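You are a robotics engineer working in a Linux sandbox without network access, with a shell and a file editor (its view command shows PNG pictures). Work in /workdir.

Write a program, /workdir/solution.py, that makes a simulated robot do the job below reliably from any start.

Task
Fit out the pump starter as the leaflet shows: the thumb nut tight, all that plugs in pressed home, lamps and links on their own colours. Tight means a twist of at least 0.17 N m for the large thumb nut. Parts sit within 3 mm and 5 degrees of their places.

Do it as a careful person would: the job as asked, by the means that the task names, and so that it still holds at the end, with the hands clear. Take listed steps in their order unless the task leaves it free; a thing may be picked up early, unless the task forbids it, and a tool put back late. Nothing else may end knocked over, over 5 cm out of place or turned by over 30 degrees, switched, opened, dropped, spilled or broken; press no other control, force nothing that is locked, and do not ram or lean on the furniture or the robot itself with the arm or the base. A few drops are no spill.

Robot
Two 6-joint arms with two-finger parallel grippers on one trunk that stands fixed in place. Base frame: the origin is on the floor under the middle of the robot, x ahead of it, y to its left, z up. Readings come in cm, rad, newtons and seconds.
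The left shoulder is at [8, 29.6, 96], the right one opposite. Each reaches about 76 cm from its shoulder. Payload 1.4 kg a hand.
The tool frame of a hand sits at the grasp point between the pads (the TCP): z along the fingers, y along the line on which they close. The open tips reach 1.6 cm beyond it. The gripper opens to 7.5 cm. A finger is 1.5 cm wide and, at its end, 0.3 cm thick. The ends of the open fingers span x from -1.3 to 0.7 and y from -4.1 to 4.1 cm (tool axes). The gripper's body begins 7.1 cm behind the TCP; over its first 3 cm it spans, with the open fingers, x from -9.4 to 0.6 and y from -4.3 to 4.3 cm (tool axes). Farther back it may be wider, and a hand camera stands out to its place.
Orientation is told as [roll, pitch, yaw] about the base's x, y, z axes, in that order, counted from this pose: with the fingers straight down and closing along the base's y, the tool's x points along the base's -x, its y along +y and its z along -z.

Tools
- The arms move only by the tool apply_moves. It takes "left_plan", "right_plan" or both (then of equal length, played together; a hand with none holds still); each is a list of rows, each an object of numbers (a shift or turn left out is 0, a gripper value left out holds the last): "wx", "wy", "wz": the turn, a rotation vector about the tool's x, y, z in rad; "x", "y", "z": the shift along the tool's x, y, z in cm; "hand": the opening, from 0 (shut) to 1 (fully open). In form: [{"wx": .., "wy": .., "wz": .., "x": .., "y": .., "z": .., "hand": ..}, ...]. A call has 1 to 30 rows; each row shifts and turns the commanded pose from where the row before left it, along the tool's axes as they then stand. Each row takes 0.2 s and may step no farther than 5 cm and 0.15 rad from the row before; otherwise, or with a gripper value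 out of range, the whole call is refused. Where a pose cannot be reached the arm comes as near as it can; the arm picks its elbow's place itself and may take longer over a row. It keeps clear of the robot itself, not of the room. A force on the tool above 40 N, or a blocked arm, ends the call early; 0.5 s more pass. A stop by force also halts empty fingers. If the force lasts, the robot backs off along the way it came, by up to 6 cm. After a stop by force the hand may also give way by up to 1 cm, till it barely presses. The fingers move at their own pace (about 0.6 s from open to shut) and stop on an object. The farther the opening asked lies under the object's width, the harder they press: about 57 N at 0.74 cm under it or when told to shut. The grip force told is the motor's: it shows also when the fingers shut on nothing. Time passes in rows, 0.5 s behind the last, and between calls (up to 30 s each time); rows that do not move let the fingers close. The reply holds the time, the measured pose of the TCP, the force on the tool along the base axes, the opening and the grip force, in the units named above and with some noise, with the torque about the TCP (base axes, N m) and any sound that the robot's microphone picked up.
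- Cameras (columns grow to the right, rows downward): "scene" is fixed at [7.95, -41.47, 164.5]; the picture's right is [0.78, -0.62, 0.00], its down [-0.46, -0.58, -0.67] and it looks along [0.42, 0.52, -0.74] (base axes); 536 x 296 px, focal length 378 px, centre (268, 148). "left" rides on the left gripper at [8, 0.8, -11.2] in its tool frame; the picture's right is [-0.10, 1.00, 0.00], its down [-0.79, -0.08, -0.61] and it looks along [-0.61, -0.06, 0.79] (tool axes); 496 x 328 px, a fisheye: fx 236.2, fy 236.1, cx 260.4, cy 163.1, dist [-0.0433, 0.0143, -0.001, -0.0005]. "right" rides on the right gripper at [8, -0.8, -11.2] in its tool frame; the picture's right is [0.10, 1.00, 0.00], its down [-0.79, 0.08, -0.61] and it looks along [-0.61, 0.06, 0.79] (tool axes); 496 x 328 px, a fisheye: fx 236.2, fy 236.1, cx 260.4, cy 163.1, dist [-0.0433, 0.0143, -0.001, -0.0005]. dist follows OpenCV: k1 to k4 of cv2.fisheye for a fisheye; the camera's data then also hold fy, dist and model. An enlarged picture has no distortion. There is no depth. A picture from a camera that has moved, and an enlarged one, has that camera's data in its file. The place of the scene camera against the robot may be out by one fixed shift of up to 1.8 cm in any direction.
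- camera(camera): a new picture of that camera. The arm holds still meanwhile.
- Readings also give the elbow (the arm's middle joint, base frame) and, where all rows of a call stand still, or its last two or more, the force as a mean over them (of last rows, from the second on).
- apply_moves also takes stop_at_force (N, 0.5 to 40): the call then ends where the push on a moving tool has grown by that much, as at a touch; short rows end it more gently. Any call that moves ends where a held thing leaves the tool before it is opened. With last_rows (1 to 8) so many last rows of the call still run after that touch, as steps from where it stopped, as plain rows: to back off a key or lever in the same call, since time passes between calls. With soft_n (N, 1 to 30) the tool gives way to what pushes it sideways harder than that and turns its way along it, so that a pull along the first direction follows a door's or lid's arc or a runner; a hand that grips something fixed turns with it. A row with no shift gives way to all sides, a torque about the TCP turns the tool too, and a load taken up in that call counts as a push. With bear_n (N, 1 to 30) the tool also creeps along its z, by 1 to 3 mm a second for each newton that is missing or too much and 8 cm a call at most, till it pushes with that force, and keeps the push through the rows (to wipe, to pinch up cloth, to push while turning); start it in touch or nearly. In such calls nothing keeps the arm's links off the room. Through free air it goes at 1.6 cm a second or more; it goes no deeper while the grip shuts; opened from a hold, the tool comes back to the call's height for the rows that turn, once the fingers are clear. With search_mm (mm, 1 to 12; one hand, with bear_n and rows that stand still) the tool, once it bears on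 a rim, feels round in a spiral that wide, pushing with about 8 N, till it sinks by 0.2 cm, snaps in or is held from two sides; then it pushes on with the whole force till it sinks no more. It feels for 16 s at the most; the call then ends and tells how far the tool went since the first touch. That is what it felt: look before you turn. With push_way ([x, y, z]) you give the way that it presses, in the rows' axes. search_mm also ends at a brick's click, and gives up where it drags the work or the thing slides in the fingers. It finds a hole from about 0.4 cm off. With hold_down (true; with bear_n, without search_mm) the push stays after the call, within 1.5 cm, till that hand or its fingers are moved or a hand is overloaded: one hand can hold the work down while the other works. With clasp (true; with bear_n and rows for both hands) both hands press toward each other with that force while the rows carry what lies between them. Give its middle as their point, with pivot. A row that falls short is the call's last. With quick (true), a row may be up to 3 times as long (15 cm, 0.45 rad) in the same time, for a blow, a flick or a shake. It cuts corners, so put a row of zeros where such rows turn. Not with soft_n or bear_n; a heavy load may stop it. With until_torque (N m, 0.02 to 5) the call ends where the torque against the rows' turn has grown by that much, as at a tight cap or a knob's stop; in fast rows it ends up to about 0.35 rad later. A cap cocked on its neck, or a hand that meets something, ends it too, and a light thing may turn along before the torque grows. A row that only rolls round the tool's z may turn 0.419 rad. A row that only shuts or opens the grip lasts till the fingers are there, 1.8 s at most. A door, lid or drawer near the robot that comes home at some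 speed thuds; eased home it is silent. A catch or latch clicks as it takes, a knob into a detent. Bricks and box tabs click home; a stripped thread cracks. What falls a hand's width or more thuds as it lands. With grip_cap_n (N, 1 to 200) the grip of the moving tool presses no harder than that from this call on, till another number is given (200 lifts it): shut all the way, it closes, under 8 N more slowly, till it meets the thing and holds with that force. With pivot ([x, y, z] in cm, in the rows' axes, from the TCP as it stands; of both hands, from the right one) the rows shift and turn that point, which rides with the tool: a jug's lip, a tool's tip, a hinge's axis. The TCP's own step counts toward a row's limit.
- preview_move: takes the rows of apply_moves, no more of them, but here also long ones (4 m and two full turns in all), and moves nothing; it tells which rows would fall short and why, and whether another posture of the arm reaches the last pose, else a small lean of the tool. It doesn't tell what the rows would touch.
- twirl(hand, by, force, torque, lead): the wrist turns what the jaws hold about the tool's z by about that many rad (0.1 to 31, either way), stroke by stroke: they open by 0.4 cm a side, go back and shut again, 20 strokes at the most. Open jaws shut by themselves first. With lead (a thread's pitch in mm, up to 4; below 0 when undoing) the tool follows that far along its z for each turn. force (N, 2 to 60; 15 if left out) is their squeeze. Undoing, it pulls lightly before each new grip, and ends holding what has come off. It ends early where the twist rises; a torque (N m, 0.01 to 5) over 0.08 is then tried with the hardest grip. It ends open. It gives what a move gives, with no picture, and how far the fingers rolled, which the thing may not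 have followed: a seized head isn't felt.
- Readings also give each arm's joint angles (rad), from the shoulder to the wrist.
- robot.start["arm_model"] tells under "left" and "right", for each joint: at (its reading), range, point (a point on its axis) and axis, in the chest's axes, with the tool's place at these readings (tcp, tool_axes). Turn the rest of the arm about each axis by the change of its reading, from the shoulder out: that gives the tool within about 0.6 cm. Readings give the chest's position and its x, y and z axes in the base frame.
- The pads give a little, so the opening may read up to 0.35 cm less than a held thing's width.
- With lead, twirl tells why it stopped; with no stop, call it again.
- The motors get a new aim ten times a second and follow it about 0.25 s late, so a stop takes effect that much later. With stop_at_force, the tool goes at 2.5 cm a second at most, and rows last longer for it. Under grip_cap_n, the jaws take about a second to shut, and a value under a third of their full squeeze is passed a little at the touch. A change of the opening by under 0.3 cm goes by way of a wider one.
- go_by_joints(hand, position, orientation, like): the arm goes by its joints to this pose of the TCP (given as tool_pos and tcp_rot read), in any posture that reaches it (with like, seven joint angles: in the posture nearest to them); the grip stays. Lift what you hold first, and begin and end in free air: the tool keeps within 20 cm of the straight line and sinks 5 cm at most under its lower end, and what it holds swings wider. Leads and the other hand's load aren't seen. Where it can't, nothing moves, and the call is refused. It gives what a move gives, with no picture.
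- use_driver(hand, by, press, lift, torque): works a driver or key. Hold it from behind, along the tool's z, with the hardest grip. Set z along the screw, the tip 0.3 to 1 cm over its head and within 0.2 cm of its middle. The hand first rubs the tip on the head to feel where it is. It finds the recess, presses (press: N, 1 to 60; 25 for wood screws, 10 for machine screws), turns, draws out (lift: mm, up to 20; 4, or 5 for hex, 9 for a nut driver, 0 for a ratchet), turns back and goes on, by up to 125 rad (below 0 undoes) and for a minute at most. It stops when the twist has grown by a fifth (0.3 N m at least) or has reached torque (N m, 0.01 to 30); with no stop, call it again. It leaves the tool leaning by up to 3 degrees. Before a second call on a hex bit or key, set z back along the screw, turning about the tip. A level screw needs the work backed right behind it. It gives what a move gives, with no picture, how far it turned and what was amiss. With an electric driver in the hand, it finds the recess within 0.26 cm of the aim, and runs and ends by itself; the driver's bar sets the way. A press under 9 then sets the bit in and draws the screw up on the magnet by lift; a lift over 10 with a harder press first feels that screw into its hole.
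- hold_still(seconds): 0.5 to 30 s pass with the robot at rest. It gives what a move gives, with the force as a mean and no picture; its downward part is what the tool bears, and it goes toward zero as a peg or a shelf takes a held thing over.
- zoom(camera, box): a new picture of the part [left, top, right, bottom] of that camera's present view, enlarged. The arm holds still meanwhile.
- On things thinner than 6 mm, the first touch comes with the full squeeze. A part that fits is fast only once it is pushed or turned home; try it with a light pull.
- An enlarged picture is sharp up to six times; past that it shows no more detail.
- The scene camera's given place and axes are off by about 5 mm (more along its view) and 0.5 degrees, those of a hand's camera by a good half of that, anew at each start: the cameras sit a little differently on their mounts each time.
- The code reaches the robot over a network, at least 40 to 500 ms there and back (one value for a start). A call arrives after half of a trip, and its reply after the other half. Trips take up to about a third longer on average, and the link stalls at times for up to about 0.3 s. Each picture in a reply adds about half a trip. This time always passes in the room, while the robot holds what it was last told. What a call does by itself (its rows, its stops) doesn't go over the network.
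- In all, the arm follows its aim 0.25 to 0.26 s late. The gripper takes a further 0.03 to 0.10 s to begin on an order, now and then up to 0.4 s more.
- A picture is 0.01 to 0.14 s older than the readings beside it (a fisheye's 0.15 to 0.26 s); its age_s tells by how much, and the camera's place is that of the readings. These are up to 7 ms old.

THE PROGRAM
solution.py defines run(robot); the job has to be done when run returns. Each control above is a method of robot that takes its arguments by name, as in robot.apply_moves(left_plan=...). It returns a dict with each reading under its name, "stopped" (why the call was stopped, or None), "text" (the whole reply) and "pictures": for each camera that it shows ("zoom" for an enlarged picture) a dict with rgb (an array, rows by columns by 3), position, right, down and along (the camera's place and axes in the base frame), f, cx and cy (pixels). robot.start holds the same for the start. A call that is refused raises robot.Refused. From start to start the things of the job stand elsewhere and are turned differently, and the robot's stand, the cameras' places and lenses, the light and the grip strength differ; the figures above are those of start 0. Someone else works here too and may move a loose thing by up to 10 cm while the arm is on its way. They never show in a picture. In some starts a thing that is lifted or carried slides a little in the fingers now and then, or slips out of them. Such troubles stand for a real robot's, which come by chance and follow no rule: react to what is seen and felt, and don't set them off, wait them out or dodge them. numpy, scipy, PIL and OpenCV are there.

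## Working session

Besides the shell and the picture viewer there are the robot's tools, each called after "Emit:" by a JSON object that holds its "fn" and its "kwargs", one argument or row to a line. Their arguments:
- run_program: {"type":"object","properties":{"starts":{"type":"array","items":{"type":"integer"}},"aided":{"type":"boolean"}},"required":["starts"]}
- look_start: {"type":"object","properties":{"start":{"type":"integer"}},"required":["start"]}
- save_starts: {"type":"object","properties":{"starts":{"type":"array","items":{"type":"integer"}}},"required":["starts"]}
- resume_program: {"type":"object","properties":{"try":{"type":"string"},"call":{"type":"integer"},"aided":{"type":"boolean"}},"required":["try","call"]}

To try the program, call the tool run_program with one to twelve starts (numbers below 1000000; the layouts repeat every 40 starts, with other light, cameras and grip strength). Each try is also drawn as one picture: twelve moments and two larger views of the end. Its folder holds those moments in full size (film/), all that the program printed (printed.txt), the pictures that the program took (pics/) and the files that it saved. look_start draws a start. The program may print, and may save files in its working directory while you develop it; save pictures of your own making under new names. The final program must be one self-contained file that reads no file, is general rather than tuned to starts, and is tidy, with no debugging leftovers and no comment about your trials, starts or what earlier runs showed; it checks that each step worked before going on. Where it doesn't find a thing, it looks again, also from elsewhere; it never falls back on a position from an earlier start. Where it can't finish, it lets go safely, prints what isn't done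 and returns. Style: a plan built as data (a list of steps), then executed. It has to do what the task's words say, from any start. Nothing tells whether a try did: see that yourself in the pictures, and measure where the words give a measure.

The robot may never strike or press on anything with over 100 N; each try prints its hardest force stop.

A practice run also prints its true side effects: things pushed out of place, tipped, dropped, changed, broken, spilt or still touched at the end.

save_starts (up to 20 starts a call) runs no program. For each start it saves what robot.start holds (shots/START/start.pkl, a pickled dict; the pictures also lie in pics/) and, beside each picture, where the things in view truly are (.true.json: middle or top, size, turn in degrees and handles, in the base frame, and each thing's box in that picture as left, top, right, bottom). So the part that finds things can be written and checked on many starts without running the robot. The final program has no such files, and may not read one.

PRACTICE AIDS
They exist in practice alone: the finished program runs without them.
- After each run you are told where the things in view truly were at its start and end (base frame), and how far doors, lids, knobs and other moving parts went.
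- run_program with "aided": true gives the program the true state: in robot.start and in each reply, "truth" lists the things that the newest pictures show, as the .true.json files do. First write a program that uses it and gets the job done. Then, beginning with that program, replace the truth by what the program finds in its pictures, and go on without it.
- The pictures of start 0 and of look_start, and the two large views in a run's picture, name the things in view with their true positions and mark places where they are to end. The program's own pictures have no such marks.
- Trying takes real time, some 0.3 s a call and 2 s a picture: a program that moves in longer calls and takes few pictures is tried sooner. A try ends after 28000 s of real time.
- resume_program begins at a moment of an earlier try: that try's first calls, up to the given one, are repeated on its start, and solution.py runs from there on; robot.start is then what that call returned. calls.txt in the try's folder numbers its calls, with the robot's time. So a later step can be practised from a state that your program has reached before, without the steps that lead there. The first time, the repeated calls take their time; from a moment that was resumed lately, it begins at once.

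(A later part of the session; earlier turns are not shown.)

View /workdir/v/a.png

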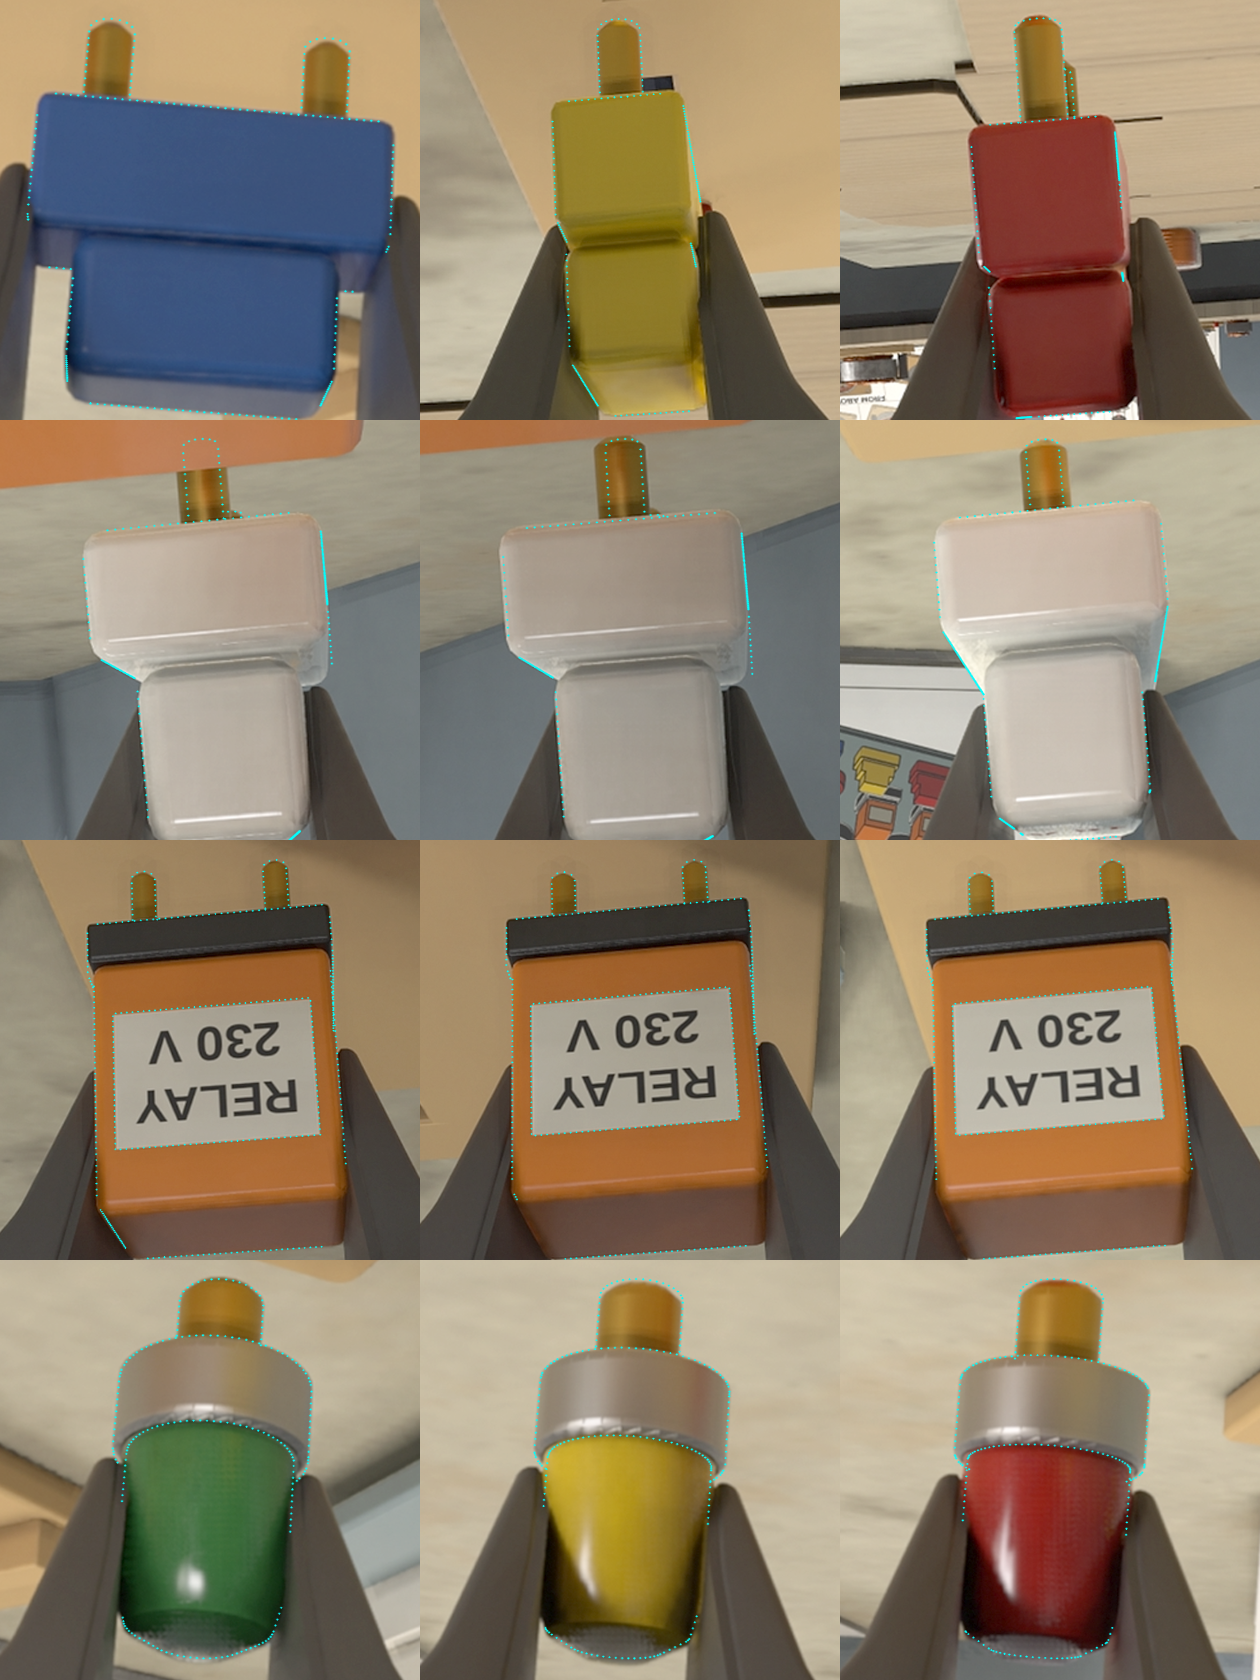

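```bash
cd /workdir && wc -l src/*.py && cat src/i_job.py src/j_run.py
```

```text
   134 src/a_geom.py
    35 src/a_mat.py
   110 src/b_solid.py
   173 src/c_kit.py
   331 src/d_vision.py
   139 src/e_arm.py
   167 src/f_hand.py
   248 src/g_bench.py
   288 src/h_plan.py
   484 src/i_job.py
    34 src/j_run.py
  2143 total
# ---------------------------------------------------------------- handling the parts

LOOKOUT_HEIGHT, LOOKOUT_PITCH = 12.0, 22 * DEG
GIVE = 0.045
ATTEMPTS = 8
NUT_OPENING, LIGHT_GRIP, MOST_STROKES = 4.2, 20, 45
FREE_TWIST, SAFE_TWIST = 0.1, 0.25
NEAR_MISSES = [(0, 0), (-0.17, 0), (0.17, 0), (0, 0), (-0.1, 0.13), (0.1, -0.13), (-0.32, 0), (0.32, 0),
               (-0.1, -0.13), (0.1, 0.13)]


def top_of(thing):
    return points_of(thing.body, thing.pose)[:, 2].max()


def grip_doubt(part, shift, angle):
    """The covariance of a held part that may have slid by so much between the pads."""
    return doubt_about(inv(part.local), shift * np.array([1, 0.2, 1]), angle * np.array([0.1, 1, 0.1]))


class Fitter(Bench):
    """Takes the parts from where they lie to where they belong."""
    unfound = frozenset()

    def travel(self, hand, target):
        """Takes the hand to a pose by a free way, with the other one parked."""
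        for other in self.hands.values():
            if other is not hand and not other.parked:
                self.park(other)
        self.go(hand, target)

    def go(self, hand, target):
        loads = [carry(part.local, skin(part.body, 0.8)) for part in self.riders(hand)]
        probes = np.concatenate([PROBES] + [np.c_[load, np.tile([1, 0, 0], (len(load), 1))] for load in loads])
        if hand.follow(find_path(hand, self.terrain(), target, probes)):
            raise Trouble("the hand was stopped on its way")

    def park(self, hand):
        self.go(hand, pose(tool_rotation(0, 12 * DEG), hand.arm.base + [21, 0, 5]))
        hand.parked = True

    def survey(self, part=None, least=0):
        """Visits lookouts, at least so many, until this part and whatever has newly gone missing are found."""
        for count, (side, x, y, yaw) in enumerate(LOOKOUTS):
            if count >= least and set(self.missing()) <= self.unfound and (part is None or part.pose is not None):
                return
            hand = self.hands[side]
            self.travel(hand, pose(tool_rotation(yaw * DEG, LOOKOUT_PITCH), (x, y, hand.arm.base[2] + LOOKOUT_HEIGHT)))
            if hand.mount is hand.told_mount:
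                hand.find_mount()
            self.take_stock(hand)
        self.unfound = frozenset(self.missing())
        if self.board.pose is None:
            raise Trouble("the board is nowhere to be seen")
        if part is not None and part.pose is None:
            self.lose(part)
            raise Trouble("it is nowhere to be seen")

    def bare_spots(self, part, terrain):
        """Places on the table before the board that have room for the part, the best first."""
        middle = carry(self.board.pose, (-12, 0, 0))
        grid = np.stack(np.meshgrid(np.arange(-8, 5, 2.0), np.arange(-20, 21, 2.0), [0]), -1).reshape(-1, 3) + middle
        bare = (terrain.layers[..., 0] < self.level + 0.1) & (self.table_area() > 0)
        room = cv2.distanceTransform(bare.astype(np.uint8), cv2.DIST_L2, 3)[cells_of(grid)] * CELL
        spots = []
        for index in np.argsort(0.15 * norm(grid - middle, axis=1) - np.minimum(room, 7)):
            if room[index] > radius_of(part.body) + 1 and all(norm(grid[index] - spot) > 5 for spot in spots):
                spots.append(grid[index])
        return spots[:3]

    def stopovers(self, part, terrain):
        """Poses in which the part may be left for a moment: on bare table, or laid across two empty sockets."""
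        spots = self.bare_spots(part, terrain)[:1 if is_long(part) else 3]
        places = [upright(*spot) @ rest for spot in spots for rest in lying_poses(part, 8)]
        empty = [other.seat[:3, 3] for other in self.things.values()
                 if is_long(part) and isinstance(other, Part) and other.is_plug and not other.home]
        return places + [self.board.pose @ upright(*(a + b) / 2, math.atan2(a[0] - b[0], b[1] - a[1]))
                         for a, b in itertools.permutations(empty, 2) if b[1] > a[1] and norm(a - b) < 5.5]

    def route(self, part):
        terrain = self.terrain(part)
        return Route(part, list(self.hands.values()), terrain, self.board.pose @ part.seat, self.stopovers(part, terrain))

    def measure(self, hand, picture, part, shift, angle):
        """Fits a part that lies about where it did; returns the fit's quality and the pose, level as before if that fits."""
        room, others = pose(part.pose[:3, :3].T), self.surroundings(hand, part)
        doubts = [doubt_about(room, shift, angle), doubt_about(room, 0.6, 12 * DEG)]
        fit, upset = fit_warily(picture, part.body, inv(hand.camera) @ part.pose, doubts, others)
        LOG("measure", part.name, round(fit.quality, 2), fit.count, upset, difference(part.pose, hand.camera @ fit.pose))  # DEV
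        SHOW([picture], part.body, fit, others, part.name)  # DEV
        seen = hand.camera @ fit.pose
        return fit.quality, seen if upset else levelled(seen, raised(part.pose, seen[2, 3] - part.pose[2, 3])), upset

    def locate(self, hand, picture, part):
        """Measures a part that rests on another thing; tells whether it is there, or gives None if it may be hidden."""
        if not self.prominence(hand, picture, part):
            return None
        quality, seen, upset = self.measure(hand, picture, part, [0.3, 0.3, 0.1], np.array([1, 1, 5]) * DEG)
        if quality > GOOD_FIT:
            part.local = inv(part.holder.pose) @ (seen if upset else levelled(seen, part.pose))
        return bool(quality > GOOD_FIT)

    def pinpoint(self, hand, part):
        """Measures the part from close above, together with what it lies on."""
        picture = hand.look_round(part, 4.0)
        found = self.track(hand, picture, part.holder or part)
        located = self.locate(hand, picture, part) if part.holder else None
        if not (found if located is None else located):
            raise Trouble("it is not where it was")

    def holds(self, part):
        return abs(part.holder.width - part.held_width) < 0.5

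    def feel_grip(self, part):
        if not self.holds(part):
            raise Trouble("it has slipped from its hold")

    def inspect_grip(self, part, picture=None):
        """Measures how the part sits between the fingers, closely if need be; tells by how much it has slid."""
        self.feel_grip(part)
        hand, before = part.holder, part.local
        guess, others = inv(hand.mount) @ before, self.surroundings(hand, part)
        doubts = [part.doubt + grip_doubt(part, shift, angle * DEG) for shift, angle in ((0.02, 0.3), (0.25, 6), (0.6, 20))]
        fit = picture and fit_surely(picture, part.body, guess, doubts[0], others, FINE)
        if not fit or fit.quality < 0.65:
            picture = hand.look_round(part, 0.8)
            fit, _ = fit_warily(picture, part.body, guess, doubts, others, FINE)
        LOG("grip", part.name, round(fit.quality, 2), fit.count, difference(before, hand.mount @ fit.pose))  # DEV
        SHOW([picture], part.body, fit, others, "grip")  # DEV
        if fit.quality > 0.35:
            part.local, part.doubt = hand.mount @ fit.pose, fit.doubt
        change = difference(before, part.local)
        return norm(change[:3]) + 2 * norm(change[3:])

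    def sight(self, part, closely=False):
        """Measures the held part against what lies under it; tells by how much it has slid in the fingers."""
        self.feel_grip(part)
        hand, base = part.holder, self.nearest_base(part.pose)
        picture = hand.look_round(part, 5.5)
        if not self.track(hand, picture, base):
            self.track(hand, hand.look_round(base, 0), base, 1.5)
        return self.inspect_grip(part, None if closely else picture)

    def viewpoint(self, hand, part, tool):
        """A pose over the tool's from which to look at the part, drawn back as far as reach demands."""
        above = raised(tool, top_of(part) + 5.5 - tool[2, 3])
        for pull in np.arange(0, 8, 0.5):
            drawn = upright(*(pull * unit(hand.arm.base[:2] - tool[:2, 3]))) @ above
            if strain(hand, drawn[None], 1)[0] < 1.2:
                return drawn
        return above

    def approach(self, part):
        """Brings a hand over the part, planning anew until the plan agrees with what the hand sees there."""
        route = move = planned = None
        for count in range(6):
            self.survey(part)
            if count < 2 or not near(part.pose, planned, 1.0, 8 * DEG):
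                route, planned = self.route(part), part.pose
                move = route.taking()
                LOG("taking", part.name, move.cost, move.hand.side, len(route.stops), route.margin, six_of(part.pose @ move.stance))  # DEV
            hand, view = move.hand, self.viewpoint(move.hand, part, part.pose @ move.stance)
            if count and near(hand.pose, view, 3.5, 25 * DEG):
                return route, move
            self.travel(hand, view)
            hand.open_to(FULL_OPENING)
            picture = hand.look_round(part, 11.0)
            self.review(hand, picture)
            if part.holder and part.pose is not None and self.locate(hand, picture, part) is False:
                self.lose(part)
                self.search_astray(hand, picture, part)
        raise Trouble("it does not stay in one place")

    def take(self, part, move):
        hand = move.hand

        def stance(height):
            return backed(part.pose @ move.stance, height)

        hand.open_to(min(move.opening + 0.4, FULL_OPENING))
        hover = max(top_of(part) + 2.2 - stance(0)[2, 3], 1.2)
        hand.settle(stance(hover), 0.3, 0.7, 2 * DEG)
        self.pinpoint(hand, part)
        hand.settle(stance(hover), 0.25, 0.7, 2 * DEG)
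        hand.move(stance(0.9), 0.7)
        hand.settle(stance(0.5), 0.25, 0.5, 2 * DEG)
        self.pinpoint(hand, part)
        hand.settle(stance(0), 0.1, 0.1, 1 * DEG)
        LOG("settled", difference(stance(0), hand.pose))  # DEV
        if not near(hand.pose, stance(0), 0.45, 5 * DEG):
            raise Trouble("the fingers do not get round it")
        start = hand.pose
        hand.open_to(0)
        LOG("closed", hand.width, move.width, hand.reply[hand.side + "_grip_force"], difference(start, hand.pose))  # DEV
        if abs(hand.width - move.width + 0.1) > 0.5:
            raise Trouble("the fingers did not close on it")
        part.last_rest, part.held_width, part.snapped = part.pose, hand.width, False
        part.holder, part.local = hand, inv(start) @ part.last_rest @ move.swivel
        loose = 3 if is_long(part) else 1
        part.doubt = doubt_about(inv(part.local), 0.08 * loose, 0.7 * DEG * loose)
        if part.astray:
            part.doubt += grip_doubt(part, 0.25, 5 * DEG)
        hand.swing(0.15, 0.01)
        hand.move(raised(start, 3.0), 0.4)
        LOG("lifted", difference(start, hand.pose))  # DEV
        if hand.pose[2, 3] < start[2, 3] + 0.5 and self.holds(part):
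            hand.move(start)
            self.release(part, part.last_rest)
            raise Trouble("it does not come away")
        self.inspect_grip(part)

    def bring(self, part, route):
        """Carries the held part to just above its next stop; returns that stop and the part's pose there."""
        for _ in range(3):
            stop, place = route.placing()
            self.travel(part.holder, raised(place, stop.lift + 2) @ inv(part.local))
            if self.sight(part) < 0.3:
                break
        return stop, place

    def lower(self, part, place, height):
        """Lines the part up over its place and lowers it to this height; returns the aim's lead in free air."""
        hand = part.holder

        def entry(above):
            return upright(*(-above * hand.shoulder_way())) @ raised(place, height) @ inv(part.local)

        hand.settle(entry(0.6), 0.15, 0.25, 1.5 * DEG)
        self.sight(part, True)
        hand.settle(entry(0.3), 0.07, 0.15, 0.8 * DEG)
        LOG("lined up", difference(place, part.pose))  # DEV
        lead = difference(hand.read, hand.aim)
        hand.swing(place[2, 3] + height - 0.12 - part.pose[2, 3], 0.007)
        LOG("lowered", difference(place, part.pose))  # DEV
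        return lead

    def press(self, part, place, lead, force):
        """Presses the part down along the line to its place; returns how far aside and how high it still is."""
        self.feel_grip(part)
        hand = part.holder
        base = offset_by(hand.reading_for(raised(place, part.pose[2, 3] - place[2, 3]) @ inv(part.local)), lead)
        hand.bear(base, (hand.read @ part.local)[:3, 3], -force * UP)
        LOG("press", force, difference(place, part.pose), hand.force, hand.reply[hand.side + "_torque"])  # DEV
        error = difference(place, part.pose)
        return norm(error[:2]), error[2]

    def release(self, part, frame):
        """Lets go of the part, which then lies at this pose, and lifts the hand clear of it."""
        hand = part.holder
        hand.open_to(hand.width + 1.2)
        self.lodge(part, frame)
        start = hand.pose
        hand.swing(0.15, 0.01)
        hand.move(backed(start, 1.3), 0.6)
        hand.move(backed(start, max(top_of(part) + 3.5 - start[2, 3], 2.0)), 0.6)

    def lay(self, part, place):
        """Leaves the part at a stopover."""
        lead = self.lower(part, place, 0.05)
        self.press(part, place, lead, 2)
        part.holder.ease(lead)
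        self.release(part, levelled(part.pose, place))

    def push(self, part, place, lead, forces, deep_enough):
        """Presses the part ever harder while it finds its way in, till it snaps home or sticks; then eases off."""
        hand = part.holder
        snaps = hand.snaps
        for force in forces:
            aside, height = self.press(part, place, lead, force)
            blocked = height > part.travel - 0.35 and (aside > 0.45 or force > 7 and height > part.travel - 0.15)
            if blocked or aside > 0.9 or height + GIVE * force < deep_enough - 0.35 or hand.snaps > snaps:
                break
        hand.ease(lead)
        part.snapped = hand.snaps > snaps

    def regrip(self, part, frame):
        """Lets the part stand free at this pose for a moment, so that it straightens, and holds it again."""
        hand = part.holder
        hand.open_to(hand.width + 0.8)
        hand.rest()
        hand.open_to(0)
        part.local = inv(hand.pose) @ frame
        part.doubt = doubt_about(inv(part.local), 0.15, 1.5 * DEG)

    def insert(self, part, place, forces, deep_enough):
        """Sets the held part into its seat; returns the aim's lead.

        After a miss it tries beside the place, mostly along the line of sight, where the camera judges worst.
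        """
        hand = part.holder
        sight = unit((hand.camera - place)[:3, 3] * [1, 1, 0])
        for along, across in NEAR_MISSES:
            aim = pose(place=along * sight + across * np.cross(UP, sight)) @ place
            lead = self.lower(part, aim, part.travel - 0.05)
            self.push(part, aim, lead, forces, deep_enough)
            self.sight(part)
            error = difference(place, part.pose)
            LOG("at", error, part.snapped)  # DEV
            inside = error[2] < deep_enough and norm(error[:2]) < 0.9
            if inside and part.is_plug and not part.snapped:
                self.regrip(part, raised(place, 0.2))
                self.push(part, place, lead, forces, deep_enough)
                LOG("regripped", part.snapped)  # DEV
            if part.snapped if part.is_plug else inside:
                return lead
            part.doubt = part.doubt + grip_doubt(part, 0.1, 2 * DEG)
            hand.swing(0.2, 0.01)
            hand.move(raised(hand.pose, max(part.travel + 0.6 - error[2], 0.2)), 0.4)
        raise Trouble("it does not go into its place")

    def deliver(self, part):
        """Takes the part, by way of stopovers if need be, to just above its seat; returns its pose in the seat."""
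        for _ in range(6):
            if isinstance(part.holder, Hand):
                route = self.route(part)
            else:
                route, move = self.approach(part)
                self.take(part, move)
                CHECK(self, "held")  # DEV
            stop, place = self.bring(part, route)
            if stop is route.stops[0]:
                return place
            self.lay(part, place)
            CHECK(self, "laid")  # DEV
        raise Trouble("no grasp leads to its place")

    def is_over_seat(self, part, height):
        """Tells whether the part lies on the board in line with its seat, and no higher above it than this."""
        if part.holder is not self.board:
            return False
        error = inv(part.seat) @ part.local
        turned = abs(math.remainder(math.atan2(error[1, 0], error[0, 0]), 2 * math.pi / part.folds))
        return norm(error[:2, 3]) < 0.3 and error[2, 3] < height and max(turned, norm(error[:2, 2])) < 7 * DEG

    def confirm(self, hand, part, height):
        """Measures the part in its seat, from a second place if in doubt; raises Trouble if it is not seated."""
        expected = part.local
        for last in (False, True):
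            part.local = expected
            picture = hand.look_round(part, 4.0)
            self.track(hand, picture, self.board)
            quality, seen, _ = self.measure(hand, picture, part, [0.1, 0.1, 0.3], 2 * DEG)
            part.local = inv(self.board.pose) @ seen
            LOG("confirm", part.name, quality, six_of(inv(part.seat) @ part.local))  # DEV
            if quality > 0.4 and self.is_over_seat(part, height):
                return
            if not last:
                hand.move(raised(hand.pose, 3.0), 0.6)
        if quality <= 0.4:
            self.lose(part)
        raise Trouble("it does not sit in its place")

    def set_in(self, part, forces, deep_enough):
        self.survey(part)
        if not self.is_over_seat(part, 0.25) or part.is_plug and not part.snapped:
            self.insert(part, self.deliver(part), forces, deep_enough)
            hand = part.holder
            self.release(part, self.board.pose @ part.seat)
            self.confirm(hand, part, 0.25)
        part.local, part.home = part.seat, True

    def stand(self, part):
        """Sets a capacitor down in its cup."""
        self.set_in(part, (1.5, 3, 5, 7.5, 10), 0.5)

    def cover(self, part):
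        """Lays the strap over the studs."""
        self.set_in(part, (1.5, 3, 5, 7.5), 0.8)

    def plug(self, part):
        """Presses a part into its socket till it snaps home."""
        self.set_in(part, (2, 4, 8, 12, 16, 20, 25, 30), 0.4)

    def start_thread(self, nut):
        """Sets the nut on its stud and gives it its first turn."""
        self.deliver(nut)
        hand, seat = nut.holder, self.board.pose @ nut.seat
        stroke = best_stroke(hand, self.terrain(nut), seat, present_grasp(nut), 0)
        LOG("first stroke", stroke.cost, len(stroke.places))  # DEV
        self.travel(hand, raised(stroke.places[0], nut.travel + 1.5) @ inv(nut.local))
        self.sight(nut)
        lead = self.insert(nut, stroke.places[0], (1.5, 3, 5), nut.travel - 0.17)
        height = difference(seat, nut.pose)[2]
        hand.wring([raised(place, height) @ inv(nut.local) for place in stroke.places], lead, 4)
        hand.ease(lead)
        self.release(nut, raised(seat, height))

    def gauge(self, hand, nut):
        """Measures how high the nut stands on its stud."""
        self.confirm(hand, nut, nut.travel + 0.2)
        height = nut.local[2, 3] - nut.seat[2, 3]
        nut.local = raised(nut.seat, height)
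        return height

    def screw(self, nut):
        """Runs the nut down its thread stroke by stroke, till the twist shows that it is tight."""
        self.survey(nut)
        if not self.is_over_seat(nut, nut.travel + 0.2):
            self.start_thread(nut)
            CHECK(self, "threaded")  # DEV
        seat, terrain = self.board.pose @ nut.seat, self.terrain(nut)
        _, hand, grasp, places = min((best_stroke(hand, terrain, seat, grasps_of(nut), 1) for hand in self.hands.values()),
                                     key=lambda stroke: stroke.cost)
        LOG("strokes", hand.side, len(places), six_of(grasp))  # DEV

        def tools(rise=0.0):
            return raised(places, nut.local[2, 3] - nut.seat[2, 3] + rise) @ grasp

        hand.open_to(NUT_OPENING)
        self.travel(hand, tools(2.0)[0])
        heights, twists = [], []
        for count in range(MOST_STROKES):
            if count % 3 == 0:
                hand.settle(tools()[0], 0.25, 0.3, 2 * DEG)
                heights.append(self.gauge(hand, nut))
            hand.settle(tools()[0], 0.15, 0.2, 2 * DEG)
            lead = difference(hand.read, hand.aim)
            hand.open_to(0, 200 if count > 5 else LIGHT_GRIP)
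            if abs(hand.width - nut.pinches[0].width) > 0.4:
                raise Trouble("the fingers did not close on it")
            not_caught = len(heights) > 3 and heights[-1] > max(heights[0] - 0.08, 0.4)
            twists += [hand.wring(third, lead, 4 if not_caught else 0) for third in np.split(tools()[1:], 3)]
            LOG("stroke", count, hand.width, hand.reply[hand.side + "_grip_force"], twists[-3:])  # DEV
            hand.open_to(NUT_OPENING)
            if min(twists[-2:]) - min(np.median(twists), FREE_TWIST) > SAFE_TWIST:
                hand.ease(lead)
                hand.move(raised(hand.pose, 3.0), 0.6)
                if self.gauge(hand, nut) > 0.2:
                    raise Trouble("it sticks on its thread")
                nut.home = True
                return
            hand.follow([tools(0.7)[-1], tools(0.8)[len(places) // 2], tools(0.6)[0]])
        raise Trouble("it does not get tight")

    def shed(self, part):
        """Lets go of the held part just above bare table, however it sits in the fingers."""
        hand, points = part.holder, points_of(part.body, part.local)
        tools = []
        for rotation in (hand.pose[:3, :3], tool_rotation(0, 15 * DEG)):
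            depth = -(points @ rotation[2]).min() if self.holds(part) else norm(points, axis=1).max()
            tools += [pose(rotation, spot + (max(depth, FINGER_END) + 0.4) * UP)
                      for spot in self.bare_spots(part, self.terrain(part))]
        if not tools:
            raise Trouble("the table has no room for it")
        tool = tools[np.argmin(strain(hand, np.array(tools)))]
        self.travel(hand, raised(tool, 2.0))
        hand.settle(tool, 0.5, 0.3, 5 * DEG)
        hand.open_to(FULL_OPENING)
        self.lose(part)

    def recover(self, part, keep):
        """After a mishap: frees and lifts the hand at work, and looks from there for what has got away."""
        for hand in self.hands.values():
            if hand.parked or hand.pose[2, 3] > hand.arm.base[2] + 6 and part.holder is not hand:
                continue
            hand.rest()
            self.shunned.append(hand.pose)
            if part.holder is hand and hand.width < 0.25:
                self.lose(part)
            if part.holder is not hand:
                hand.open_to(hand.width + 1.5)
            hand.move(raised(hand.pose, 4.0), 0.6)
            if part.holder is hand and not (keep and self.holds(part)):
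                self.shed(part)
                hand.move(raised(hand.pose, 8.0))
            if part.pose is None:
                hand.open_to(FULL_OPENING)
                self.review(hand, hand.look_at(np.r_[hand.pose[:2, 3], self.level], 14.0))

    def carry_out(self, step):
        """Does one step of the plan, with a few fresh starts if need be; every third begins with a new grasp."""
        part, self.shunned = self.things[step.part], []
        for attempt in range(ATTEMPTS):
            try:
                if attempt:
                    self.recover(part, keep=attempt % 3 > 0)
                return step.action(self, part)
            except Trouble as trouble:
                print(f"{part.name}: {trouble}")
                LOG("TROUBLE", part.name, trouble)  # DEV
                CHECK(self, "trouble")  # DEV
        self.recover(part, keep=False)
        raise Trouble(f"the {part.name} could not be fitted")

# ---------------------------------------------------------------- the plan

Step = namedtuple("Step", "action part")
PLAN = [
    Step(Fitter.stand, "run capacitor"),
    Step(Fitter.stand, "start capacitor"),
    Step(Fitter.cover, "strap"),
    Step(Fitter.screw, "thumb nut"),
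    Step(Fitter.plug, "first fuse carrier"),
    Step(Fitter.plug, "second fuse carrier"),
    Step(Fitter.plug, "first relay"),
    Step(Fitter.plug, "second relay"),
    Step(Fitter.plug, "green lamp"),
    Step(Fitter.plug, "yellow lamp"),
    Step(Fitter.plug, "red lamp"),
    Step(Fitter.plug, "blue link"),
    Step(Fitter.plug, "yellow link"),
    Step(Fitter.plug, "red link"),
]


def run(robot):
    fitter, to_do = Fitter(robot), list(PLAN)
    try:
        fitter.survey(least=4)
        while to_do:
            fitter.carry_out(to_do[0])
            to_do.pop(0)
            CHECK(fitter, "done")  # DEV
    except (Trouble, robot.Refused) as trouble:
        print(f"Giving up ({trouble}). Not done: " + ", ".join(step.part for step in to_do))
    for hand in fitter.hands.values():
        with contextlib.suppress(Trouble, robot.Refused):
            fitter.park(hand)
```

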